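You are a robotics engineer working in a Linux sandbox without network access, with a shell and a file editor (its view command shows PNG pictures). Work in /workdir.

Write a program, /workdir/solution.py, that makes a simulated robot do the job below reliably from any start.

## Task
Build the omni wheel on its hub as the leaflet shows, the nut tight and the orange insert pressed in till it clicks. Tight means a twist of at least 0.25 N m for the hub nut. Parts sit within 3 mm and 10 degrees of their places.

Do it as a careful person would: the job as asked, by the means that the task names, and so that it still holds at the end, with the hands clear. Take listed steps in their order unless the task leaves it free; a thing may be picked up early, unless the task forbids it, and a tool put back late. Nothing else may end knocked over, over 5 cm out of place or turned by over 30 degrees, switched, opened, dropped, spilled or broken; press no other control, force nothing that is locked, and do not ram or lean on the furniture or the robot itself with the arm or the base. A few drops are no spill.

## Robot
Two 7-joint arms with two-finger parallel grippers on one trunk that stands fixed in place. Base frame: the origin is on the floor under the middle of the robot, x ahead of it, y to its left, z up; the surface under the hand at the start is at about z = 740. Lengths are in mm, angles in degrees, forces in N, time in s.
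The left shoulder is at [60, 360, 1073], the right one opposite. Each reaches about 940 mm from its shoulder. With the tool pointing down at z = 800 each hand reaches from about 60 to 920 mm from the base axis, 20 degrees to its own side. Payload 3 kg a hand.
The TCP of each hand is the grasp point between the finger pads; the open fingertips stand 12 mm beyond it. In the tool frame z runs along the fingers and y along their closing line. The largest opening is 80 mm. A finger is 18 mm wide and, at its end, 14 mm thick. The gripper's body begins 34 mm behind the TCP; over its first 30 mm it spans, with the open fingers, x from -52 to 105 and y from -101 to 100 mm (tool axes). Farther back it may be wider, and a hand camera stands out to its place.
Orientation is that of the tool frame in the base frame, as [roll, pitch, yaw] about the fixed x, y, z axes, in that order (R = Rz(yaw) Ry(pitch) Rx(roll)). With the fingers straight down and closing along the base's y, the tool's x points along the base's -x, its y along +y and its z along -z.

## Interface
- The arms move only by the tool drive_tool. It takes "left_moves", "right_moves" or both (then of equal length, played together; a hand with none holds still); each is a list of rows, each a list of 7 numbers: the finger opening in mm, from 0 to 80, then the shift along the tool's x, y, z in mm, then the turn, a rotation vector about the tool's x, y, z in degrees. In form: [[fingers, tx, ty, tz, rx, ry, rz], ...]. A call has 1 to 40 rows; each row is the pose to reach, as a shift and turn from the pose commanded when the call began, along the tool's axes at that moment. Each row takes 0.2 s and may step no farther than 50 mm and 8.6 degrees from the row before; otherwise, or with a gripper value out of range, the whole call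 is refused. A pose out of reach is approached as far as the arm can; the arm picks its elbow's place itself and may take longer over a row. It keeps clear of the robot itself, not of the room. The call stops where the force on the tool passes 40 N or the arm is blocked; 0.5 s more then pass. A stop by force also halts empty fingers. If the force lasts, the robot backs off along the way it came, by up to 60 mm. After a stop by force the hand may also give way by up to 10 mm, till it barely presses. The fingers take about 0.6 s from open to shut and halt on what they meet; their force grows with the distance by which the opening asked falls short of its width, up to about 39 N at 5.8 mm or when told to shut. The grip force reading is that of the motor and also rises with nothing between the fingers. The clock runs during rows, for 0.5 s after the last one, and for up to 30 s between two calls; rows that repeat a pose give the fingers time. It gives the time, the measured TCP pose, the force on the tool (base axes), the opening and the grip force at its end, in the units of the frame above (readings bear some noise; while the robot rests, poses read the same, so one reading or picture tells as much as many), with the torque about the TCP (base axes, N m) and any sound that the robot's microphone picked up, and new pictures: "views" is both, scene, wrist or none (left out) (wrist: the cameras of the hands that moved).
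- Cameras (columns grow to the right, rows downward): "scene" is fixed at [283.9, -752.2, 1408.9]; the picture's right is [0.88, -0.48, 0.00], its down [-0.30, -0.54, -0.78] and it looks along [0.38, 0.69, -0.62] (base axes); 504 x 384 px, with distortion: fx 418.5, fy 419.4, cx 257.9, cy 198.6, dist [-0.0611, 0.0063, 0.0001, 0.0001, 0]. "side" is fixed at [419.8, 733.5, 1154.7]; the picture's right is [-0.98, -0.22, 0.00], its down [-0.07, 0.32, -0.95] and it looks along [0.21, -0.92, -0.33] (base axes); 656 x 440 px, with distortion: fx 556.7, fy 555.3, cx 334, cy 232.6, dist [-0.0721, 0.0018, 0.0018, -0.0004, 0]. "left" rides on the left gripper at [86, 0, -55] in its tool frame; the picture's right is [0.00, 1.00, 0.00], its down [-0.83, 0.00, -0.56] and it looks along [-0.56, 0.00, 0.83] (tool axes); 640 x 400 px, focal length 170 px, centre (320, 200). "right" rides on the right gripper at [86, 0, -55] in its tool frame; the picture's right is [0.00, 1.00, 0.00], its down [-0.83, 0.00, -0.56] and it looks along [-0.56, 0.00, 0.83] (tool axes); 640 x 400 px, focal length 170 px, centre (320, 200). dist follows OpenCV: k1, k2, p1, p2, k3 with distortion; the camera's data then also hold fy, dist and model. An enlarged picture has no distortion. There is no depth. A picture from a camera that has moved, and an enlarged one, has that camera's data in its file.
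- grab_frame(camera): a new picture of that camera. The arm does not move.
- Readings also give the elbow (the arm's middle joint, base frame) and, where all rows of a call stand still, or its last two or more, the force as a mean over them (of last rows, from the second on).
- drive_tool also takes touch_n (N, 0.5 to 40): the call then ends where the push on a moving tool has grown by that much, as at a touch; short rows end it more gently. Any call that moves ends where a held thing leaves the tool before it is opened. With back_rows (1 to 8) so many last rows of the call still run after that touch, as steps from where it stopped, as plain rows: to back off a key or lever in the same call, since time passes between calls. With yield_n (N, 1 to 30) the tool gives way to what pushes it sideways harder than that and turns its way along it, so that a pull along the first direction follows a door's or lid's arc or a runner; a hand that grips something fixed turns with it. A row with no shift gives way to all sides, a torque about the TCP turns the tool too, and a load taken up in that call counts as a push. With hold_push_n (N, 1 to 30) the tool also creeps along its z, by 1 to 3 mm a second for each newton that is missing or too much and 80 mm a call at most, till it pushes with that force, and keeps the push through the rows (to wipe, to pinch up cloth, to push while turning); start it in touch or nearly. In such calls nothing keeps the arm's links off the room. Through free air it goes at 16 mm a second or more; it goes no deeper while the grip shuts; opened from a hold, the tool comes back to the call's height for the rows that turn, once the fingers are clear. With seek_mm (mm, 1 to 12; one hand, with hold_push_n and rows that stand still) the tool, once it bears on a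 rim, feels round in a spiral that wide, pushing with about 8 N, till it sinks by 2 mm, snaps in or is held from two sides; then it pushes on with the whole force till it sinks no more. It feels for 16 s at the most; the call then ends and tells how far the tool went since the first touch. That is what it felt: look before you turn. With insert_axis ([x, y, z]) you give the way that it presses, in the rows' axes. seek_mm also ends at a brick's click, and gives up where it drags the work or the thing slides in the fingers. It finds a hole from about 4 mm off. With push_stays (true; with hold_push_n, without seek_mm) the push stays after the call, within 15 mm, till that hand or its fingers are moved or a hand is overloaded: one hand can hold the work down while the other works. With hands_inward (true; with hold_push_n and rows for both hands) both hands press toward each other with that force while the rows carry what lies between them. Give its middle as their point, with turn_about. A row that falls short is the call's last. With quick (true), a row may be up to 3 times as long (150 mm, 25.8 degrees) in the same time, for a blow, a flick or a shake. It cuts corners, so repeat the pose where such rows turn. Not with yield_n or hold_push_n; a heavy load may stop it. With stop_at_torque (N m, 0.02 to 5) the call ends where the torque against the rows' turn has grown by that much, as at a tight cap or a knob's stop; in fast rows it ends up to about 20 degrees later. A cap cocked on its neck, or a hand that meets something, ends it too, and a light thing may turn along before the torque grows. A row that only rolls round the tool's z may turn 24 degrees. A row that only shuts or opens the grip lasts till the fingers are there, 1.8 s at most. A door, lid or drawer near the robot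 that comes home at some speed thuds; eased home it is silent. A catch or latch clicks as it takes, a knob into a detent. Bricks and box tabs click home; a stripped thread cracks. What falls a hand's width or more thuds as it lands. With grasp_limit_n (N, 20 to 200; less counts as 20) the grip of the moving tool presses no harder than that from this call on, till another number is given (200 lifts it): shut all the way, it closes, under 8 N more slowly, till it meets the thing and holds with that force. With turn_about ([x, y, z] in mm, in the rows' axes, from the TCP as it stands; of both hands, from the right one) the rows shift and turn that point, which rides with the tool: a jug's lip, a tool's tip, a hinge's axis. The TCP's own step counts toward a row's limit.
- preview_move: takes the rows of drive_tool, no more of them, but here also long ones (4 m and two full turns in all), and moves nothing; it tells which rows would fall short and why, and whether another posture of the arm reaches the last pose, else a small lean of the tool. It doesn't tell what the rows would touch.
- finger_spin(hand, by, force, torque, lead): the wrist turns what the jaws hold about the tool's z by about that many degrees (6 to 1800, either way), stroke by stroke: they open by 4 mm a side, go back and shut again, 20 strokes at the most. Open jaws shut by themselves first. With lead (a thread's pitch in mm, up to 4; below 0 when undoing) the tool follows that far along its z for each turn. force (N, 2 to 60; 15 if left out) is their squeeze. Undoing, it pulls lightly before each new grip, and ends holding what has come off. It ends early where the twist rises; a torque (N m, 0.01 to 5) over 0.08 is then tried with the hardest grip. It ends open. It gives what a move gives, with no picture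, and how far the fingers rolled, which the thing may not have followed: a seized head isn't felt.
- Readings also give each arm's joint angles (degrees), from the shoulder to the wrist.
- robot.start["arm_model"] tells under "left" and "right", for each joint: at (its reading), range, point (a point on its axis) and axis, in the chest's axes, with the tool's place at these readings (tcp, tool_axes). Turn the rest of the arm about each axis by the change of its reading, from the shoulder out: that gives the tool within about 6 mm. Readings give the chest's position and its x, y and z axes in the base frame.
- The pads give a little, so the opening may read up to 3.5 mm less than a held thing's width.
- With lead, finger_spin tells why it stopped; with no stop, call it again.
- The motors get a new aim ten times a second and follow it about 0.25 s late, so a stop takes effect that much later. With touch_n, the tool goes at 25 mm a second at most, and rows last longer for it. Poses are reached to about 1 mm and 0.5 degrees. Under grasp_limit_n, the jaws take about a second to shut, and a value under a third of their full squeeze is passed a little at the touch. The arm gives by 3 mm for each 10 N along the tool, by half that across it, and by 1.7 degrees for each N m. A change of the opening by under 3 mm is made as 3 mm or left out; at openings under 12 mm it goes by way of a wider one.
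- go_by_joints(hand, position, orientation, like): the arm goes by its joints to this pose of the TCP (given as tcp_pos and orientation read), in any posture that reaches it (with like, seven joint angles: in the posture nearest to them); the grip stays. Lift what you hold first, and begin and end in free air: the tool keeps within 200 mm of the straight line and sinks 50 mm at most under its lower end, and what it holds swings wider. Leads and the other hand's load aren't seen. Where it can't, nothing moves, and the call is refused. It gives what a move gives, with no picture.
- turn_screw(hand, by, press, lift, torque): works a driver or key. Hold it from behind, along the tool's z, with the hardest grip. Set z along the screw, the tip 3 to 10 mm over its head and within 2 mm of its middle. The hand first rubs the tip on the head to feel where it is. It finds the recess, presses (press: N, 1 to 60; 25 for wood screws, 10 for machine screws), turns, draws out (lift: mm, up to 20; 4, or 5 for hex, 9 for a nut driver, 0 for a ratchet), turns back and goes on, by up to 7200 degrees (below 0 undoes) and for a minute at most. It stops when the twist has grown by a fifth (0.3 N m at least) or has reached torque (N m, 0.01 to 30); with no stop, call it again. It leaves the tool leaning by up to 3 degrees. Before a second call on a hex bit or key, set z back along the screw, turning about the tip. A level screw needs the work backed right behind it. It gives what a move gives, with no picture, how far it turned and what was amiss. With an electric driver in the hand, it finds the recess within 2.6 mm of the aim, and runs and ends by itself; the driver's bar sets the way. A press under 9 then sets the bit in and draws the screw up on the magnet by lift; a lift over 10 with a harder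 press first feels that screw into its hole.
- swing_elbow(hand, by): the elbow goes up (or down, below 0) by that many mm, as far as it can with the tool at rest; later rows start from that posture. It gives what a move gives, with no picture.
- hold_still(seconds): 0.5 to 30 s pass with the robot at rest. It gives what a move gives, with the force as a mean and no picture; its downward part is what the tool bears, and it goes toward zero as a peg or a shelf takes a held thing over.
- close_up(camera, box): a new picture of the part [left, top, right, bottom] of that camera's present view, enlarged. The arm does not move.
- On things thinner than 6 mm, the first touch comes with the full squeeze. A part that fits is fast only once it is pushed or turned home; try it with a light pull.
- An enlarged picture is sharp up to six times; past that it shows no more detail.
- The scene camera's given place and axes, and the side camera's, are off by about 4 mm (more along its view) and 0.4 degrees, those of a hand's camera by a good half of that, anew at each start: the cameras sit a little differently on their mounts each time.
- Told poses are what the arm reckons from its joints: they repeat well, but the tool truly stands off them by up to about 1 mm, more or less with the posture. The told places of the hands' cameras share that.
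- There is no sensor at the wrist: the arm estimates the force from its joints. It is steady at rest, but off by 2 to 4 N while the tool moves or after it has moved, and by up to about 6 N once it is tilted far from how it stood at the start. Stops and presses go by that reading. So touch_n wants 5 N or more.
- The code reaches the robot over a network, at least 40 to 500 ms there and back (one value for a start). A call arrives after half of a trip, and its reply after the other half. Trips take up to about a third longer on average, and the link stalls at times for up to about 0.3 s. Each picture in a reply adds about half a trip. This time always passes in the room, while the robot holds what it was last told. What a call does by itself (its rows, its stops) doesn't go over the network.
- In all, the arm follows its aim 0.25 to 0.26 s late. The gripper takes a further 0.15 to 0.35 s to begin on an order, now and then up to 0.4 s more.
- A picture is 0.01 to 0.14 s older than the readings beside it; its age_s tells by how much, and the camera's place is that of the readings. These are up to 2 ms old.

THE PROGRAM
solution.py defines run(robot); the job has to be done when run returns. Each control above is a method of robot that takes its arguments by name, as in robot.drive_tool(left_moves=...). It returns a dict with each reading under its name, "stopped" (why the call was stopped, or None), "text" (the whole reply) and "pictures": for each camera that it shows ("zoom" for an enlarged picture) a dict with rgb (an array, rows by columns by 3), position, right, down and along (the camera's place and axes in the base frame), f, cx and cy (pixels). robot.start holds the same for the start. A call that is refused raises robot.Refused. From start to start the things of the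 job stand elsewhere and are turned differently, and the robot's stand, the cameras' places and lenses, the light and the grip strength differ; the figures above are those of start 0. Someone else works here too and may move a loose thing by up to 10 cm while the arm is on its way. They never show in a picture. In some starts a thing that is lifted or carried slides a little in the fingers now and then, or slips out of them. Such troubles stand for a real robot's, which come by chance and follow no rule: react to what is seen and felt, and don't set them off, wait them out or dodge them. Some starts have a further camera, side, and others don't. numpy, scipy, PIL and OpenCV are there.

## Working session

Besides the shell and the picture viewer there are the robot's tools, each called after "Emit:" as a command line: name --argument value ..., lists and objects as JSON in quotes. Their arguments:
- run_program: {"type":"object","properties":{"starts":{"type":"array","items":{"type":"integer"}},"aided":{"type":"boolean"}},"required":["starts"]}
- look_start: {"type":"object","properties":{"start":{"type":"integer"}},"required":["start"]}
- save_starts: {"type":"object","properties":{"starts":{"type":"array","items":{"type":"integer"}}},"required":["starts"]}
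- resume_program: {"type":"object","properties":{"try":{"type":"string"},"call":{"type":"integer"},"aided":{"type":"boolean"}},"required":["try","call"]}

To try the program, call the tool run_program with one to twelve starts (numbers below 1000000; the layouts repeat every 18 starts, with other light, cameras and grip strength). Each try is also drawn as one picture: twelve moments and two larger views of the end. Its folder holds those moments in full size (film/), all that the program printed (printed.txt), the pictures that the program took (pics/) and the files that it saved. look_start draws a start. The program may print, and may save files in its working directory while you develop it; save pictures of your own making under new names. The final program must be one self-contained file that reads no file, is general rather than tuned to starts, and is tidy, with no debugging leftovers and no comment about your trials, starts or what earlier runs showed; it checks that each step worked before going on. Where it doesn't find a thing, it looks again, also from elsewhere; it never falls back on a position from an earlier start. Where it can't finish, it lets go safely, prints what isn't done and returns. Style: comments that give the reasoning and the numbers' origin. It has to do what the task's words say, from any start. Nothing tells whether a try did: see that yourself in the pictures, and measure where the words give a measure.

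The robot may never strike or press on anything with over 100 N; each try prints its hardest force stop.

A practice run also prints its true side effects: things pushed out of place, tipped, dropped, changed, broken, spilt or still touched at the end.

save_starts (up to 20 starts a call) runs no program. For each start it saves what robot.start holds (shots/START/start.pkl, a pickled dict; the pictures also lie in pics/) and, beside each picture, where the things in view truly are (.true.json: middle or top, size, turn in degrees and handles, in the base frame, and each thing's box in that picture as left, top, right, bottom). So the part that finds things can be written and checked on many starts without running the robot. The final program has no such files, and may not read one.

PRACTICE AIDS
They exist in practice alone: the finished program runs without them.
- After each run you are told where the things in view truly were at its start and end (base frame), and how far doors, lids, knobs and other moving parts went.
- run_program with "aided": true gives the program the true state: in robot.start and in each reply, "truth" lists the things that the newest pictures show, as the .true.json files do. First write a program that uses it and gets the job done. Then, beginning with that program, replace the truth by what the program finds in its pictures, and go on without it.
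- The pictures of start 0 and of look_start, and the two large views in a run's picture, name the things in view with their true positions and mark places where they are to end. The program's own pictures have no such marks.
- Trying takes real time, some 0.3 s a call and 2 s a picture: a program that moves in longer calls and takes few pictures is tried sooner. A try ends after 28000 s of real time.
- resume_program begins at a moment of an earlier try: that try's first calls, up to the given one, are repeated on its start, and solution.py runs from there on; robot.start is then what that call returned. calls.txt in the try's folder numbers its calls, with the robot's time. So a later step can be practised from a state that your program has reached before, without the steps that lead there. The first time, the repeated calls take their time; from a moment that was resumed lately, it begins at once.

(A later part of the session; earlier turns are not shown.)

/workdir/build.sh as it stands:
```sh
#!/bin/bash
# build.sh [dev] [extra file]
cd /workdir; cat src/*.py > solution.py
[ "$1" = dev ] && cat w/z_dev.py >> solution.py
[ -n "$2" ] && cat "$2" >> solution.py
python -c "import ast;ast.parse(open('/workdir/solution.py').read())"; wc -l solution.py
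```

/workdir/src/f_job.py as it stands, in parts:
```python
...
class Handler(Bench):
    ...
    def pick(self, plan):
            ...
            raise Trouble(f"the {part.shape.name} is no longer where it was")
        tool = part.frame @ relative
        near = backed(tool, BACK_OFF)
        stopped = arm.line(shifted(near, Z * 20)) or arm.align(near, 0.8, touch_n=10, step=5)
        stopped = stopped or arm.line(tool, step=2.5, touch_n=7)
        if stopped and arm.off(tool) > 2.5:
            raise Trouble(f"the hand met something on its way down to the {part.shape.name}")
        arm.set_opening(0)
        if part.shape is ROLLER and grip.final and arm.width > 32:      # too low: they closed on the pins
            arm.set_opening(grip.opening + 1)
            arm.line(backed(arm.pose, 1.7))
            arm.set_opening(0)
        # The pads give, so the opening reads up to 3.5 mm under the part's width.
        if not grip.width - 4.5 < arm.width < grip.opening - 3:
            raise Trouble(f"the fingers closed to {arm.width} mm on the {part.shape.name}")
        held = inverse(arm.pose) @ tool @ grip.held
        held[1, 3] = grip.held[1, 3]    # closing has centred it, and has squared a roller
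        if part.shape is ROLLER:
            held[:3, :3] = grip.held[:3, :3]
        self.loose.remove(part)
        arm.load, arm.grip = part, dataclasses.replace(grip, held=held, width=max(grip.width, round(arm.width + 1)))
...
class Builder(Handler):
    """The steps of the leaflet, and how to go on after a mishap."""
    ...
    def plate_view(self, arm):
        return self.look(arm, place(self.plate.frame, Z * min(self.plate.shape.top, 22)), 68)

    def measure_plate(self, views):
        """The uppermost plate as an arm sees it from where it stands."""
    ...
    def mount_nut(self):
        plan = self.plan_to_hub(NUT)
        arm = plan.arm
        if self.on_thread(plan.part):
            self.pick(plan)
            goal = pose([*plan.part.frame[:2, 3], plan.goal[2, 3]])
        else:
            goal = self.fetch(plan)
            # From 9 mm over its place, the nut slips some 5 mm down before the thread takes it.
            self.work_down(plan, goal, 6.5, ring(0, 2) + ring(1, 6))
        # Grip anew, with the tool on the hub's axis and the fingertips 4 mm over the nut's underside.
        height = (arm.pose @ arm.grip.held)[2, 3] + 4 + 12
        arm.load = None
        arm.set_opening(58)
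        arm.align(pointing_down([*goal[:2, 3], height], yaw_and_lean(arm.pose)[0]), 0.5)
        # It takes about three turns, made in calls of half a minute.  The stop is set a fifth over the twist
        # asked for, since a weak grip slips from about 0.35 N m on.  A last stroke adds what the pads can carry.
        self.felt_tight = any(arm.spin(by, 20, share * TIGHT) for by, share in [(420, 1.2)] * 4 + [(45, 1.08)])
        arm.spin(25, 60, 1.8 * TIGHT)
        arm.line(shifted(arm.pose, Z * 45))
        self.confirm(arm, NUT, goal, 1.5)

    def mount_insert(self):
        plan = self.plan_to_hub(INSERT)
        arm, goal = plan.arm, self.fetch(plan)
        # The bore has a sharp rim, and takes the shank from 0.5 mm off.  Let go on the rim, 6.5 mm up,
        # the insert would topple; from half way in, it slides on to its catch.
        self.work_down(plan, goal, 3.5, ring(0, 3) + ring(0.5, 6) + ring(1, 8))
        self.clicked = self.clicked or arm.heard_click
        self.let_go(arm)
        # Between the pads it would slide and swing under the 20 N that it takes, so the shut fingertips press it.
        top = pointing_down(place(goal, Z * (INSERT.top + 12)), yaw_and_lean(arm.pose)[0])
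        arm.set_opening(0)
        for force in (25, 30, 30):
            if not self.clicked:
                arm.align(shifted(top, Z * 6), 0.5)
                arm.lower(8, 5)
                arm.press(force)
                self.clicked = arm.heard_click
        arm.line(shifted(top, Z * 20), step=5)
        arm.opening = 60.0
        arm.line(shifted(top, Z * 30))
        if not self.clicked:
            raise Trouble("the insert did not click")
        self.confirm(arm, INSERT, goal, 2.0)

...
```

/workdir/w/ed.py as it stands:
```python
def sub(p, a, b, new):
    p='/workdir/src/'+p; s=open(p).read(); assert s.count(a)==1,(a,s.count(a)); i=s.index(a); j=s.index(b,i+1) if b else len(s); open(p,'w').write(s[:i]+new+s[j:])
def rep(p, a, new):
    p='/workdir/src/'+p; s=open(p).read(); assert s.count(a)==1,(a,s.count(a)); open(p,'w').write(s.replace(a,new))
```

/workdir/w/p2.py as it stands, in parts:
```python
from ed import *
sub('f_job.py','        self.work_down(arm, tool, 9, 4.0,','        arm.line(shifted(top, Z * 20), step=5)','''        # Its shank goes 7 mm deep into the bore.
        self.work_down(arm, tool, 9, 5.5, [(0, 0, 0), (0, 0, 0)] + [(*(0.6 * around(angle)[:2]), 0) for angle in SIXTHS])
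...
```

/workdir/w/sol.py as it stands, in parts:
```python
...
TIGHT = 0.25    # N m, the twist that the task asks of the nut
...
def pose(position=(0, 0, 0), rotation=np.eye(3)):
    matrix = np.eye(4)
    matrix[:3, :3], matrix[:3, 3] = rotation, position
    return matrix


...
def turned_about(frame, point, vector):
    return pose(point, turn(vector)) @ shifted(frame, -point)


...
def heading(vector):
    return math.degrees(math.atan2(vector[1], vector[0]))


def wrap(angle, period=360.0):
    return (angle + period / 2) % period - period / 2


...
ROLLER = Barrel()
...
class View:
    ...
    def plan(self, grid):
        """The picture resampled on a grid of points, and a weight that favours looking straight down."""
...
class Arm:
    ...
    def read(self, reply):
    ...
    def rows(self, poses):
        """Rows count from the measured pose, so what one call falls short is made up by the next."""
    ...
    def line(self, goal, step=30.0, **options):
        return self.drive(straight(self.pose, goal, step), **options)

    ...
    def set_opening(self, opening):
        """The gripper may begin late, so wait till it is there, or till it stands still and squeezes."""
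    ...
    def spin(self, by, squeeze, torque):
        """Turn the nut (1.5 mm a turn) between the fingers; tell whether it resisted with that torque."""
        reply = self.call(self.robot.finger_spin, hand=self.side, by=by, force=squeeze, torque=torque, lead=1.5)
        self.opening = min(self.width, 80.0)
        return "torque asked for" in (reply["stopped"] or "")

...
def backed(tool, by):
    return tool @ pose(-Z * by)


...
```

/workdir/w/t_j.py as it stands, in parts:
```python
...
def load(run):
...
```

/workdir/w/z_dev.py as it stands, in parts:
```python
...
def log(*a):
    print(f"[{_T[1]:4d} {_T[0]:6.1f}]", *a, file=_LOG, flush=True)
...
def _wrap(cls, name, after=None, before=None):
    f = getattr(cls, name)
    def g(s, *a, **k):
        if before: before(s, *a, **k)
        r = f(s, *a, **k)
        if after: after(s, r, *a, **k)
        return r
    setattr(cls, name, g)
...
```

```bash
cd /workdir; PYTHONPATH=w python - <<'E'
from ed import *
rep('f_job.py','''        if part.shape is ROLLER and grip.final and arm.width > 32:      # too low: they closed on the pins
            arm.set_opening(grip.opening + 1)
            arm.line(backed(arm.pose, 1.7))
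            arm.set_opening(0)
''','''        for _ in range(2):
            if part.shape is ROLLER and grip.final and arm.width > 32:      # too low: they closed on the pins
                arm.set_opening(grip.opening + 1)
                arm.line(backed(arm.pose, 1.7))
                arm.set_opening(0)
''')
rep('f_job.py','''        arm.spin(25, 60, 1.8 * TIGHT)
''','''        arm.spin(25, 60, 1.8 * TIGHT)
        self.square_wheel(arm)
''')
rep('f_job.py','''    def mount_insert(self):''','''    def square_wheel(self, arm):
        """Tightening turns the hub through its play in the foot, about 4 degrees.  With the fingers
        still round the nut, turn it back, with far less twist than would loosen the nut."""
        seen = self.measure_plate([self.plate_view(arm)])
        by = wrap(heading(self.wheel[:3, 0]) - heading(seen.frame[:3, 0]), 60)
        if abs(by) > 1:
            arm.set_opening(0)
            arm.line(turned_about(arm.pose, arm.pose[:3, 3], Z * by), stop_at_torque=0.4 * TIGHT)
            arm.set_opening(58)

    def mount_insert(self):''')
E
cat > w/x_sq.py <<'E'

def _truth(r):
    t = r.get("truth") or []
    t = t.get("things", t) if isinstance(t, dict) else t
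    return [(x["name"][:5], x["yaw"], x["centre"][2]) for x in t if "nut" in x["name"] or "plate" in x["name"]]
def _look(s, arm, tag):
    r = s.robot.drive_tool(**{arm.side + "_moves": arm.rows([arm.pose])}, views="wrist"); arm.read(r)
    print(tag, _truth(r), r[arm.side + "_orientation"], r[arm.side + "_torque"])
_sq = Builder.square_wheel
def square_wheel(s, arm):
    _look(s, arm, "before")
    _sq(s, arm)
    _look(s, arm, "after")
Builder.square_wheel = square_wheel
_mi = Builder.mount_insert
def mount_insert(s):
    _mi(s)
    arm = [a for a in s.arms if a not in s.parked][0]
    _look(s, arm, "end")
Builder.mount_insert = mount_insert
E
./build.sh dev w/x_sq.py; python - <<'E'
import json,glob
f=glob.glob('/workdir/shots/0/**/*.true.json',recursive=True)[0]; d=json.load(open(f)); d=d if isinstance(d,list) else d.get('things',d); print(d[0])
E
```

```text
1753 solution.py
{'name': 'white middle plate', 'centre': [757.0, 72.0, 755.0], 'size': [121.0, 121.0, 31.0], 'yaw': 104.0, 'tilt': 0, 'foot_top_z': [740.0, 771.0], 'box': [169, 309, 254, 363]}
```

```bash
cd /workdir; cat > w/x_drop.py <<'E'

_rng = np.random.default_rng()
_DROPS = {"roller": set(_rng.choice(12, 3, replace=False) + 1), ["white plate", "top plate"][_rng.integers(2)]: {1}, "nut": {1}, "insert": {1} if _rng.random() < DROP_INSERT else set()}
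_count = collections.Counter()
_armed = [None]
def _after_pick(s, r, plan):
    name = plan.part.shape.name
    _count[name] += 1
    if _count[name] in _DROPS.get(name, ()): _armed[0] = plan.arm
_wrap(Handler, "pick", after=_after_pick)
_rows = Arm.rows
def rows(s, poses):
    out = _rows(s, poses)
    if _armed[0] is s and s.load and len(out) > 3:
        _armed[0] = None
        k = int(_rng.integers(0, len(out) - 1)) if _rng.random() < 0.7 else 0
        log("DROP", s.load.shape.name, "row", k, "of", len(out), poses[k][:3, 3])
        print("drop", s.load.shape.name, k, len(out), poses[min(k + 1, len(out) - 1)][:3, 3].round())
        out += [list(out[-1]) for _ in range(7)]
        for row in out[k:k + 4]: row[0] = min(80.0, s.width + 10)
    return out
Arm.rows = rows
E
(echo "DROP_INSERT = 0.0"; cat w/x_drop.py w/x_sq.py) > w/x_tmp.py; ./build.sh dev w/x_tmp.py
```

```text
1776 solution.py
```

Emit:
run_program --starts '[0,2,4,6,9,12,14,17]' --aided true

```text
start 0: the program ran to its end; ended at 1262 s after 667 calls; force stops 0; side effects: none; picture: runs/032_start0/film.png
truly, at the start (base frame, mm): white middle plate middle [757.0, 72.0, 755.0], turned 104.0 degrees; blue top plate middle [766.0, -336.0, 749.0], turned -170.0 degrees; red roller middle [810.0, -124.0, 750.0], turned 154.0 degrees; red roller middle [638.0, 201.0, 750.0], turned -120.0 degrees; red roller middle [486.0, -174.0, 750.0], turned 107.0 degrees; red roller middle [595.0, -51.0, 750.0], turned -11.0 degrees; red roller middle [553.0, -44.0, 750.0], turned -81.0 degrees; red roller middle [540.0, -134.0, 750.0], turned -12.0 degrees; red roller middle [380.0, -25.0, 750.0], turned 75.0 degrees; red roller middle [752.0, -190.0, 750.0], turned 132.0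 degrees; red roller middle [453.0, -9.0, 750.0], turned 72.0 degrees; red roller middle [551.0, -303.0, 750.0], turned -10.0 degrees; red roller middle [588.0, -130.0, 750.0], turned -15.0 degrees; red roller middle [446.0, -345.0, 750.0], turned -56.0 degrees; hub nut middle [518.0, -298.0, 745.0], turned -81.0 degrees; orange hub insert middle [813.0, -63.0, 749.0], turned -60.0 degrees
truly, at the end (base frame, mm): white middle plate middle [690.0, -89.0, 788.0], turned 90.0 degrees; blue top plate middle [690.0, -89.0, 804.0], turned -150.0 degrees; red roller middle [716.0, -44.0, 792.0], turned -120.0 degrees; red roller middle [665.0, -134.0, 792.0], turned 60.0 degrees; red roller middle [735.0, -63.0, 770.0], turned -150.0 degrees; red roller middle [646.0, -63.0, 770.0], turned -30.0 degrees; red roller middle [645.0, -116.0, 770.0], turned -150.0 degrees; red roller middle [691.0, -37.0, 770.0], turned 90.0 degrees; red roller middle [639.0, -89.0, 792.0], turned 0.0 degrees; red roller middle [691.0, -141.0, 770.0], turned 90.0 degrees; red roller middle [665.0, -44.0, 792.0], turned 120.0 degrees; red roller middle [742.0, -89.0, 792.0], turned 0.0 degrees; red roller middle [735.0, -115.0, 770.0], turned -30.0 degrees; red roller middle [716.0, -134.0, 792.0], turned -60.0 degrees; hub nut middle [690.0, -90.0, 818.0], turned -121.0 degrees; orange hub insert middle [690.0, -90.0, 825.0], turned -89.0 degrees
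Looking again, since the white plate is no longer where it was
drop roller 13 15 [743. -90. 833.]
Looking again, since the roller slipped from the fingers
drop roller 11 15 [640. -90. 839.]
Looking again, since the roller slipped from the fingers
drop roller 4 9 [540. -99. 792.]
Looking again, since the roller slipped from the fingers
drop top plate 0 15 [ 765. -336.  812.]
Looking again, since the top plate slipped from the fingers
drop nut 0 15 [ 517. -297.  804.]
Looking again, since the nut slipped from the fingers
before [('white', 89.0, 788.0), ('blue ', -151.0, 804.0), ('hub n', -122.0, 818.0)] [179.7, -0.5, 159.9] [0.0, 0.06, -0.16]
after [('white', 90.0, 788.0), ('blue ', -150.0, 804.0), ('hub n', -121.0, 818.0)] [179.7, -0.5, 160.9] [0.06, 0.07, -0.07]
end [('white', 90.0, 788.0), ('blue ', -150.0, 804.0), ('hub n', -121.0, 818.0)] [-179.8, -0.2, -149.5] [-0.11, -0.02, -0.16]
The wheel is built.
calls 667 time 1262.0

start 2: the program ran to its end; ended at 1377 s after 666 calls; force stops 0; side effects: none; picture: runs/032_start2/film.png
truly, at the start (base frame, mm): white middle plate middle [774.0, 202.0, 755.0], turned 90.0 degrees; blue top plate middle [749.0, -185.0, 749.0], turned 177.0 degrees; red roller middle [484.0, -108.0, 750.0], turned -74.0 degrees; red roller middle [465.0, 101.0, 750.0], turned 32.0 degrees; red roller middle [596.0, 273.0, 750.0], turned 86.0 degrees; red roller middle [672.0, 269.0, 750.0], turned 100.0 degrees; red roller middle [785.0, 62.0, 750.0], turned 168.0 degrees; red roller middle [538.0, 47.0, 750.0], turned -135.0 degrees; red roller middle [738.0, -291.0, 750.0], turned -78.0 degrees; red roller middle [810.0, -344.0, 750.0], turned -48.0 degrees; red roller middle [563.0, -358.0, 750.0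], turned -22.0 degrees; red roller middle [798.0, -6.0, 750.0], turned -49.0 degrees; red roller middle [468.0, 8.0, 750.0], turned 83.0 degrees; red roller middle [562.0, -1.0, 750.0], turned 83.0 degrees; hub nut middle [413.0, -151.0, 745.0], turned 93.0 degrees; orange hub insert middle [816.0, -85.0, 749.0], turned 101.0 degrees
truly, at the end (base frame, mm): white middle plate middle [690.0, -40.0, 788.0], turned 90.0 degrees; blue top plate middle [690.0, -40.0, 804.0], turned -150.0 degrees; red roller middle [735.0, -14.0, 770.0], turned -150.0 degrees; red roller middle [743.0, -39.0, 792.0], turned 0.0 degrees; red roller middle [716.0, 6.0, 792.0], turned 60.0 degrees; red roller middle [665.0, -85.0, 792.0], turned 60.0 degrees; red roller middle [645.0, -15.0, 770.0], turned 151.0 degrees; red roller middle [646.0, -67.0, 770.0], turned -150.0 degrees; red roller middle [735.0, -65.0, 770.0], turned -30.0 degrees; red roller middle [664.0, 5.0, 792.0], turned -60.0 degrees; red roller middle [639.0, -41.0, 792.0], turned 0.0 degrees; red roller middle [717.0, -85.0, 792.0], turned 121.0 degrees; red roller middle [690.0, 12.0, 770.0], turned 90.0 degrees; red roller middle [691.0, -92.0, 770.0], turned 90.0 degrees; hub nut middle [690.0, -40.0, 818.0], turned 92.0 degrees; orange hub insert middle [690.0, -40.0, 825.0], turned 89.0 degrees
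drop roller 0 14 [465. 102. 813.]
Looking again, since the roller slipped from the fingers
drop roller 2 18 [529. 204. 864.]
Looking again, since the roller slipped from the fingers
drop roller 4 14 [585. 181. 835.]
Looking again, since the roller slipped from the fingers
drop top plate 0 12 [ 749. -185.  812.]
Looking again, since the top plate slipped from the fingers
drop nut 6 16 [ 505. -114.  854.]
Looking again, since the nut slipped from the fingers
before [('white', 87.0, 788.0), ('blue ', -153.0, 804.0), ('hub n', 89.0, 818.0)] [-179.8, -1.1, 49.0] [0.05, 0.17, 0.09]
after [('white', 90.0, 788.0), ('blue ', -150.0, 804.0), ('hub n', 92.0, 818.0)] [-179.8, -1.1, 52.4] [0.13, 0.03, 0.08]
end [('white', 90.0, 788.0), ('blue ', -150.0, 804.0), ('hub n', 92.0, 818.0)] [179.8, 0.0, -3.0] [0.04, 0.27, -0.02]
The wheel is built.
calls 666 time 1376.8

start 4: the program ran to its end; ended at 1439 s after 694 calls; force stops 0; side effects: none; picture: runs/032_start4/film.png
truly, at the start (base frame, mm): white middle plate middle [757.0, 275.0, 755.0], turned -92.0 degrees; blue top plate middle [773.0, -112.0, 749.0], turned -98.0 degrees; red roller middle [790.0, 394.0, 750.0], turned -161.0 degrees; red roller middle [661.0, 299.0, 758.0], turned -164.0 degrees; red roller middle [533.0, 368.0, 750.0], turned 43.0 degrees; red roller middle [523.0, 434.0, 750.0], turned -53.0 degrees; red roller middle [688.0, 400.0, 750.0], turned -98.0 degrees; red roller middle [457.0, 112.0, 750.0], turned 127.0 degrees; red roller middle [551.0, -251.0, 750.0], turned 25.0 degrees; red roller middle [490.0, -26.0, 750.0], turned 97.0 degrees; red roller middle [432.0, -63.0, 750.0], turned -141.0 degrees; red roller middle [817.0, 93.0, 750.0], turned 147.0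 degrees; red roller middle [661.0, -9.0, 758.0], turned 7.0 degrees; red roller middle [557.0, 58.0, 750.0], turned -47.0 degrees; hub nut middle [542.0, 132.0, 745.0], turned 87.0 degrees; orange hub insert middle [483.0, 223.0, 749.0], turned 175.0 degrees
truly, at the end (base frame, mm): white middle plate middle [690.0, 110.0, 788.0], turned -90.0 degrees; blue top plate middle [690.0, 110.0, 804.0], turned -90.0 degrees; red roller middle [716.0, 65.0, 792.0], turned 120.0 degrees; red roller middle [645.0, 85.0, 770.0], turned -150.0 degrees; red roller middle [742.0, 110.0, 792.0], turned 0.0 degrees; red roller middle [665.0, 156.0, 792.0], turned -60.0 degrees; red roller middle [735.0, 84.0, 770.0], turned 150.0 degrees; red roller middle [690.0, 162.0, 770.0], turned 90.0 degrees; red roller middle [664.0, 65.0, 792.0], turned 60.0 degrees; red roller middle [690.0, 58.0, 770.0], turned 90.0 degrees; red roller middle [716.0, 155.0, 792.0], turned -120.0 degrees; red roller middle [638.0, 111.0, 792.0], turned 180.0 degrees; red roller middle [735.0, 136.0, 770.0], turned 30.0 degrees; red roller middle [645.0, 137.0, 770.0], turned -30.0 degrees; hub nut middle [690.0, 110.0, 818.0], turned 147.0 degrees; orange hub insert middle [690.0, 110.0, 825.0], turned 152.0 degrees
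drop roller 2 12 [658. -10. 853.]
Looking again, since the roller slipped from the fingers
drop roller 0 9 [556.  57. 815.]
Looking again, since the roller slipped from the fingers
drop roller 9 17 [594.   8. 829.]
Looking again, since the roller slipped from the fingers
drop top plate 8 14 [712.  46. 863.]
Looking again, since the top plate slipped from the fingers
drop nut 7 12 [659. 113. 855.]
Looking again, since the nut slipped from the fingers
before [('white', -90.0, 788.0), ('blue ', -90.0, 804.0), ('hub n', 147.0, 818.0)] [179.6, 0.8, -39.4] [0.32, -0.29, -0.23]
after [('white', -90.0, 788.0), ('blue ', -90.0, 804.0), ('hub n', 147.0, 818.0)] [179.6, 0.8, -39.4] [0.32, -0.29, -0.24]
Looking again, since the fingers closed to 0.0 mm on the insert
end [('white', -90.0, 788.0), ('blue ', -90.0, 804.0), ('hub n', 147.0, 818.0)] [179.9, 0.4, -149.1] [0.31, -0.23, -0.21]
Not done: the fingers slipped on the nut before its twist reached 0.25 N m.
calls 694 time 1438.9

start 6: the program ran to its end; ended at 1208 s after 679 calls; force stops 0; side effects: none; picture: runs/032_start6/film.png
truly, at the start (base frame, mm): white middle plate middle [794.0, 227.0, 755.0], turned -89.0 degrees; blue top plate middle [765.0, -203.0, 749.0], turned -122.0 degrees; red roller middle [431.0, 55.0, 750.0], turned 10.0 degrees; red roller middle [798.0, -73.0, 750.0], turned 98.0 degrees; red roller middle [454.0, -45.0, 750.0], turned 68.0 degrees; red roller middle [645.0, 325.0, 750.0], turned -85.0 degrees; red roller middle [412.0, 155.0, 750.0], turned 12.0 degrees; red roller middle [701.0, 222.0, 750.0], turned 168.0 degrees; red roller middle [523.0, -50.0, 750.0], turned -179.0 degrees; red roller middle [644.0, -263.0, 750.0], turned 114.0 degrees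; red roller middle [580.0, -6.0, 750.0], turned 21.0 degrees; red roller middle [638.0, -321.0, 750.0], turned 73.0 degrees; red roller middle [482.0, 93.0, 750.0], turned 174.0 degrees; red roller middle [482.0, -139.0, 750.0], turned 29.0 degrees; hub nut middle [596.0, 66.0, 745.0], turned -117.0 degrees; orange hub insert middle [480.0, 188.0, 749.0], turned -9.0 degrees
truly, at the end (base frame, mm): white middle plate middle [690.0, 10.0, 788.0], turned -90.0 degrees; blue top plate middle [690.0, 10.0, 804.0], turned -90.0 degrees; red roller middle [638.0, 9.0, 792.0], turned 1.0 degrees; red roller middle [664.0, 54.0, 792.0], turned -60.0 degrees; red roller middle [691.0, -42.0, 770.0], turned 90.0 degrees; red roller middle [716.0, 55.0, 792.0], turned -119.0 degrees; red roller middle [742.0, 11.0, 792.0], turned 0.0 degrees; red roller middle [645.0, 35.0, 770.0], turned 150.0 degrees; red roller middle [735.0, 36.0, 770.0], turned -149.0 degrees; red roller middle [717.0, -35.0, 792.0], turned -60.0 degrees; red roller middle [645.0, -17.0, 770.0], turned 30.0 degrees; red roller middle [665.0, -36.0, 792.0], turned 60.0 degrees; red roller middle [689.0, 62.0, 770.0], turned -89.0 degrees; red roller middle [736.0, -16.0, 770.0], turned 150.0 degrees; hub nut middle [690.0, 10.0, 818.0], turned -73.0 degrees; orange hub insert middle [690.0, 10.0, 825.0], turned -30.0 degrees
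drop roller 1 7 [578.  -7. 814.]
Looking again, since the roller slipped from the fingers
drop roller 1 16 [412. 155. 840.]
Looking again, since the roller slipped from the fingers
drop roller 3 14 [652. 289. 837.]
Looking again, since the roller slipped from the fingers
drop top plate 10 14 [689.   9. 862.]
Looking again, since the top plate slipped from the fingers
Looking again, since the top plate slipped from the fingers
drop nut 0 16 [596.  66. 806.]
Looking again, since the nut slipped from the fingers
before [('white', -92.0, 788.0), ('blue ', -92.0, 804.0), ('hub n', -76.0, 818.0)] [-179.4, -0.8, 34.8] [0.17, 0.19, -0.15]
after [('white', -90.0, 788.0), ('blue ', -90.0, 804.0), ('hub n', -73.0, 818.0)] [-179.4, -0.8, 37.3] [0.2, 0.13, -0.06]
end [('white', -90.0, 788.0), ('blue ', -90.0, 804.0), ('hub n', -73.0, 818.0)] [-179.9, 0.3, -12.8] [0.23, 0.23, -0.09]
The wheel is built.
calls 679 time 1207.9

start 9: the program ran to its end; ended at 1167 s after 661 calls; force stops 0; side effects: none; picture: runs/032_start9/film.png
truly, at the start (base frame, mm): white middle plate middle [778.0, 190.0, 755.0], turned -14.0 degrees; blue top plate middle [788.0, -276.0, 749.0], turned -180.0 degrees; red roller middle [460.0, 50.0, 750.0], turned -125.0 degrees; red roller middle [531.0, 247.0, 750.0], turned -158.0 degrees; red roller middle [457.0, 141.0, 750.0], turned -162.0 degrees; red roller middle [517.0, -39.0, 750.0], turned -61.0 degrees; red roller middle [564.0, 340.0, 750.0], turned -43.0 degrees; red roller middle [715.0, 299.0, 750.0], turned 87.0 degrees; red roller middle [661.0, -261.0, 750.0], turned 137.0 degrees; red roller middle [624.0, -325.0, 750.0], turned -85.0 degrees; red roller middle [514.0, -145.0, 750.0], turned -158.0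 degrees; red roller middle [534.0, 123.0, 750.0], turned -113.0 degrees; red roller middle [478.0, -231.0, 750.0], turned 141.0 degrees; red roller middle [585.0, -32.0, 750.0], turned -29.0 degrees; hub nut middle [554.0, 50.0, 745.0], turned 151.0 degrees; orange hub insert middle [827.0, -27.0, 749.0], turned 99.0 degrees
truly, at the end (base frame, mm): white middle plate middle [690.0, 10.0, 788.0], turned -30.0 degrees; blue top plate middle [690.0, 10.0, 804.0], turned -150.0 degrees; red roller middle [690.0, 62.0, 770.0], turned 91.0 degrees; red roller middle [638.0, 10.0, 792.0], turned -180.0 degrees; red roller middle [735.0, 37.0, 770.0], turned -150.0 degrees; red roller middle [691.0, -42.0, 770.0], turned -90.0 degrees; red roller middle [664.0, 55.0, 792.0], turned -60.0 degrees; red roller middle [716.0, 56.0, 792.0], turned 61.0 degrees; red roller middle [736.0, -15.0, 770.0], turned 150.0 degrees; red roller middle [717.0, -34.0, 792.0], turned -60.0 degrees; red roller middle [665.0, -35.0, 792.0], turned 61.0 degrees; red roller middle [645.0, -16.0, 770.0], turned -149.0 degrees; red roller middle [742.0, 11.0, 792.0], turned -180.0 degrees; red roller middle [645.0, 36.0, 770.0], turned -29.0 degrees; hub nut middle [690.0, 10.0, 818.0], turned 154.0 degrees; orange hub insert middle [690.0, 10.0, 825.0], turned 152.0 degrees
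drop roller 7 22 [540.  33. 865.]
Looking again, since the roller slipped from the fingers
drop roller 7 17 [613. -64. 865.]
Looking again, since the roller slipped from the fingers
drop roller 4 14 [576. -20. 853.]
Looking again, since the roller slipped from the fingers
drop top plate 1 16 [ 788. -274.  837.]
Looking again, since the top plate slipped from the fingers
drop nut 0 12 [557.  50. 804.]
Looking again, since the nut slipped from the fingers
before [('white', -34.0, 788.0), ('blue ', -154.0, 804.0), ('hub n', 149.0, 818.0)] [179.0, -0.6, 32.6] [0.04, -0.26, -0.08]
after [('white', -30.0, 788.0), ('blue ', -150.0, 804.0), ('hub n', 154.0, 818.0)] [179.0, -0.6, 37.1] [0.13, -0.34, -0.09]
end [('white', -30.0, 788.0), ('blue ', -150.0, 804.0), ('hub n', 154.0, 818.0)] [180.0, 0.3, -148.4] [-0.12, -0.04, -0.08]
The wheel is built.
calls 661 time 1166.8

start 12: the program ran to its end; ended at 1114 s after 605 calls; force stops 0; side effects: none; picture: runs/032_start12/film.png
truly, at the start (base frame, mm): white middle plate middle [766.0, 252.0, 755.0], turned 30.0 degrees; blue top plate middle [780.0, -102.0, 749.0], turned -95.0 degrees; red roller middle [472.0, 105.0, 750.0], turned -27.0 degrees; red roller middle [470.0, 51.0, 750.0], turned 98.0 degrees; red roller middle [533.0, 53.0, 750.0], turned 2.0 degrees; red roller middle [526.0, 313.0, 750.0], turned -96.0 degrees; red roller middle [494.0, 172.0, 750.0], turned 116.0 degrees; red roller middle [625.0, 334.0, 750.0], turned -157.0 degrees; red roller middle [410.0, 161.0, 750.0], turned 21.0 degrees; red roller middle [581.0, 55.0, 750.0], turned -17.0 degrees; red roller middle [769.0, -219.0, 750.0], turned 77.0 degrees; red roller middle [530.0, -103.0, 750.0], turned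 168.0 degrees; red roller middle [573.0, -260.0, 750.0], turned 51.0 degrees; red roller middle [493.0, -13.0, 750.0], turned -4.0 degrees; hub nut middle [823.0, 18.0, 745.0], turned -4.0 degrees; orange hub insert middle [647.0, -230.0, 749.0], turned 55.0 degrees
truly, at the end (base frame, mm): white middle plate middle [690.0, 60.0, 788.0], turned 29.0 degrees; blue top plate middle [780.0, -102.0, 749.0], turned -95.0 degrees; red roller middle [689.0, 8.0, 770.0], turned -91.0 degrees; red roller middle [691.0, 112.0, 770.0], turned 89.0 degrees; red roller middle [735.0, 86.0, 770.0], turned 29.0 degrees; red roller middle [665.0, 105.0, 792.0], turned -61.0 degrees; red roller middle [735.0, 33.0, 770.0], turned 149.0 degrees; red roller middle [741.0, 59.0, 792.0], turned 179.0 degrees; red roller middle [716.0, 104.0, 792.0], turned 59.0 degrees; red roller middle [645.0, 87.0, 770.0], turned -31.0 degrees; red roller middle [700.0, -3.0, 750.0], turned 118.0 degrees; red roller middle [638.0, 61.0, 792.0], turned 179.0 degrees; red roller middle [663.0, 16.0, 792.0], turned 59.0 degrees; red roller middle [645.0, 34.0, 770.0], turned 29.0 degrees; hub nut middle [510.0, -190.0, 745.0], turned -39.0 degrees; orange hub insert middle [647.0, -230.0, 749.0], turned 55.0 degrees
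drop nut 1 18 [818.  18. 830.]
Looking again, since the nut slipped from the fingers
Looking again, since the nut is no longer where it was
drop roller 0 10 [492. -14. 814.]
Looking again, since the roller slipped from the fingers
drop roller 0 16 [472. 106. 806.]
Looking again, since the roller slipped from the fingers
drop roller 7 13 [731. -52. 837.]
Looking again, since the roller slipped from the fingers
Looking again, since no loose roller is in sight
Looking again, since no loose roller is in sight
Looking again, since no grip takes a roller to the wheel
Looking again, since no loose roller is in sight
Not done: not in the wheel: 1 x roller, 1 x top plate, 1 x nut, 1 x insert.
calls 605 time 1113.9

start 14: the program ran to its end; ended at 1327 s after 722 calls; force stops 0; side effects: none; picture: runs/032_start14/film.png
truly, at the start (base frame, mm): white middle plate middle [777.0, 349.0, 755.0], turned 74.0 degrees; blue top plate middle [775.0, -116.0, 749.0], turned -112.0 degrees; red roller middle [710.0, 213.0, 750.0], turned -92.0 degrees; red roller middle [567.0, 397.0, 750.0], turned 128.0 degrees; red roller middle [588.0, 153.0, 750.0], turned -82.0 degrees; red roller middle [554.0, 62.0, 750.0], turned 105.0 degrees; red roller middle [516.0, 293.0, 750.0], turned -55.0 degrees; red roller middle [834.0, 232.0, 750.0], turned -78.0 degrees; red roller middle [696.0, -236.0, 750.0], turned 134.0 degrees; red roller middle [418.0, -68.0, 750.0], turned -57.0 degrees; red roller middle [485.0, -42.0, 750.0], turned -124.0 degrees; red roller middle [523.0, 199.0, 750.0], turned -65.0 degrees; red roller middle [452.0, 78.0, 750.0], turned 82.0 degrees; red roller middle [558.0, -45.0, 750.0], turned 165.0 degrees; hub nut middle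 [797.0, 54.0, 745.0], turned 20.0 degrees; orange hub insert middle [800.0, 135.0, 749.0], turned -147.0 degrees
truly, at the end (base frame, mm): white middle plate middle [690.0, 110.0, 788.0], turned 30.0 degrees; blue top plate middle [690.0, 110.0, 804.0], turned -90.0 degrees; red roller middle [690.0, 162.0, 770.0], turned -90.0 degrees; red roller middle [664.0, 154.0, 792.0], turned 120.0 degrees; red roller middle [645.0, 136.0, 770.0], turned -30.0 degrees; red roller middle [735.0, 136.0, 770.0], turned 30.0 degrees; red roller middle [716.0, 155.0, 792.0], turned 60.0 degrees; red roller middle [645.0, 84.0, 770.0], turned 30.0 degrees; red roller middle [717.0, 65.0, 792.0], turned 121.0 degrees; red roller middle [742.0, 111.0, 792.0], turned -180.0 degrees; red roller middle [638.0, 109.0, 792.0], turned 0.0 degrees; red roller middle [691.0, 58.0, 770.0], turned -90.0 degrees; red roller middle [665.0, 65.0, 792.0], turned 60.0 degrees; red roller middle [736.0, 84.0, 770.0], turned 150.0 degrees; hub nut middle [690.0, 110.0, 818.0], turned 8.0 degrees; orange hub insert middle [690.0, 110.0, 825.0], turned -149.0 degrees
drop nut 1 17 [798.  55. 820.]
Looking again, since the nut slipped from the fingers
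drop white plate 0 15 [778. 349. 826.]
Looking again, since the white plate slipped from the fingers
drop roller 0 13 [454.  77. 814.]
Looking again, since the roller slipped from the fingers
drop roller 8 12 [665. 155. 838.]
Looking again, since the roller slipped from the fingers
drop roller 8 16 [594.  76. 839.]
Looking again, since the roller slipped from the fingers
Looking again, since the top plate slipped from the fingers
before [('white', 28.0, 788.0), ('blue ', -92.0, 804.0), ('hub n', 6.0, 818.0)] [-179.7, -0.2, -139.9] [-0.09, -0.14, 0.05]
after [('white', 30.0, 788.0), ('blue ', -90.0, 804.0), ('hub n', 8.0, 818.0)] [-179.7, -0.2, -137.4] [-0.28, -0.19, -0.01]
end [('white', 30.0, 788.0), ('blue ', -90.0, 804.0), ('hub n', 8.0, 818.0)] [180.0, -0.3, -133.7] [-0.08, -0.09, -0.02]
The wheel is built.
calls 722 time 1326.6

start 17: the program ran to its end; ended at 921 s after 588 calls; force stops 0; side effects: none; picture: runs/032_start17/film.png
truly, at the start (base frame, mm): white middle plate middle [768.0, 252.0, 755.0], turned -76.0 degrees; blue top plate middle [754.0, -74.0, 749.0], turned 0.0 degrees; red roller middle [622.0, 330.0, 750.0], turned 45.0 degrees; red roller middle [785.0, 128.0, 750.0], turned -36.0 degrees; red roller middle [528.0, 70.0, 750.0], turned 42.0 degrees; red roller middle [586.0, 194.0, 758.0], turned 65.0 degrees; red roller middle [442.0, 91.0, 750.0], turned 30.0 degrees; red roller middle [523.0, -13.0, 750.0], turned 16.0 degrees; red roller middle [430.0, 186.0, 750.0], turned 85.0 degrees; red roller middle [519.0, -71.0, 750.0], turned -85.0 degrees; red roller middle [525.0, -201.0, 750.0], turned -36.0 degrees; red roller middle [617.0, -287.0, 750.0], turned -172.0 degrees; red roller middle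 [744.0, -254.0, 750.0], turned 27.0 degrees; red roller middle [424.0, -37.0, 750.0], turned 77.0 degrees; hub nut middle [465.0, 262.0, 745.0], turned 10.0 degrees; orange hub insert middle [814.0, 54.0, 749.0], turned -7.0 degrees
truly, at the end (base frame, mm): white middle plate middle [462.0, 40.0, 755.0], turned -120.0 degrees; blue top plate middle [754.0, -74.0, 749.0], turned 0.0 degrees; red roller middle [735.0, 86.0, 770.0], turned 30.0 degrees; red roller middle [563.0, 108.0, 750.0], turned 32.0 degrees; red roller middle [645.0, 33.0, 770.0], turned 30.0 degrees; red roller middle [690.0, 112.0, 770.0], turned 90.0 degrees; red roller middle [645.0, 86.0, 770.0], turned -30.0 degrees; red roller middle [659.0, 41.0, 782.0], turned -157.0 degrees; red roller middle [430.0, 186.0, 750.0], turned 85.0 degrees; red roller middle [690.0, 8.0, 770.0], turned -90.0 degrees; red roller middle [525.0, -201.0, 750.0], turned -36.0 degrees; red roller middle [617.0, -287.0, 750.0], turned -172.0 degrees; red roller middle [744.0, -254.0, 750.0], turned 27.0 degrees; red roller middle [735.0, 34.0, 770.0], turned -30.0 degrees; hub nut middle [465.0, 262.0, 745.0], turned 10.0 degrees; orange hub insert middle [497.0, -134.0, 749.0], turned 0.0 degrees
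drop roller 9 15 [703.  72. 865.]
Looking again, since the roller slipped from the fingers
drop roller 9 17 [594.  38. 855.]
Looking again, since the roller slipped from the fingers
Looking again, since the white plate caught on the hub
Looking again, since the white plate caught on the hub
Looking again, since the white plate caught on the hub
Not done: not in the wheel: 6 x roller, 1 x white plate, 1 x top plate, 1 x nut, 1 x insert.
calls 588 time 921.0
```

```bash
cd /workdir; ls; ls runs | tail -12; wc -l src/*.py; cat w/tail.sh; cat w/x_drop.py; cat w/x_sq.py
```

```text
base.py
build.sh
data
meas.py
mont.py
pics
runs
shots
solution.py
src
start0
tools.py
w
031_start122
031_start123
031_start124
031_start125
032_start0
032_start12
032_start14
032_start17
032_start2
032_start4
032_start6
032_start9
  130 src/a_head.py
  172 src/b_shapes.py
  285 src/c_vision.py
  177 src/d_arm.py
  229 src/e_plan.py
  657 src/f_job.py
 1650 total
#!/bin/bash
# tail.sh run from [to]: log with repeated fits thinned out
awk -v a=$2 -v b=${3:-9999} '{n=substr($0,2,4)+0; if(n>=a&&n<=b){ if($0~/ fit /){ c[n]++; if(c[n]>2) next}; print substr($0,1,200)}}' /workdir/runs/$1/log.txt

_rng = np.random.default_rng()
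_DROPS = {"roller": set(_rng.choice(12, 3, replace=False) + 1), ["white plate", "top plate"][_rng.integers(2)]: {1}, "nut": {1}, "insert": {1} if _rng.random() < DROP_INSERT else set()}
_count = collections.Counter()
_armed = [None]
def _after_pick(s, r, plan):
    name = plan.part.shape.name
    _count[name] += 1
    if _count[name] in _DROPS.get(name, ()): _armed[0] = plan.arm
_wrap(Handler, "pick", after=_after_pick)
_rows = Arm.rows
def rows(s, poses):
    out = _rows(s, poses)
    if _armed[0] is s and s.load and len(out) > 3:
        _armed[0] = None
        k = int(_rng.integers(0, len(out) - 1)) if _rng.random() < 0.7 else 0
        log("DROP", s.load.shape.name, "row", k, "of", len(out), poses[k][:3, 3])
        print("drop", s.load.shape.name, k, len(out), poses[min(k + 1, len(out) - 1)][:3, 3].round())
        out += [list(out[-1]) for _ in range(7)]
        for row in out[k:k + 4]: row[0] = min(80.0, s.width + 10)
    return out
Arm.rows = rows

def _truth(r):
    t = r.get("truth") or []
    t = t.get("things", t) if isinstance(t, dict) else t
    return [(x["name"][:5], x["yaw"], x["centre"][2]) for x in t if "nut" in x["name"] or "plate" in x["name"]]
def _look(s, arm, tag):
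    r = s.robot.drive_tool(**{arm.side + "_moves": arm.rows([arm.pose])}, views="wrist"); arm.read(r)
    print(tag, _truth(r), r[arm.side + "_orientation"], r[arm.side + "_torque"])
_sq = Builder.square_wheel
def square_wheel(s, arm):
    _look(s, arm, "before")
    _sq(s, arm)
    _look(s, arm, "after")
Builder.square_wheel = square_wheel
_mi = Builder.mount_insert
def mount_insert(s):
    _mi(s)
    arm = [a for a in s.arms if a not in s.parked][0]
    _look(s, arm, "end")
Builder.mount_insert = mount_insert
```

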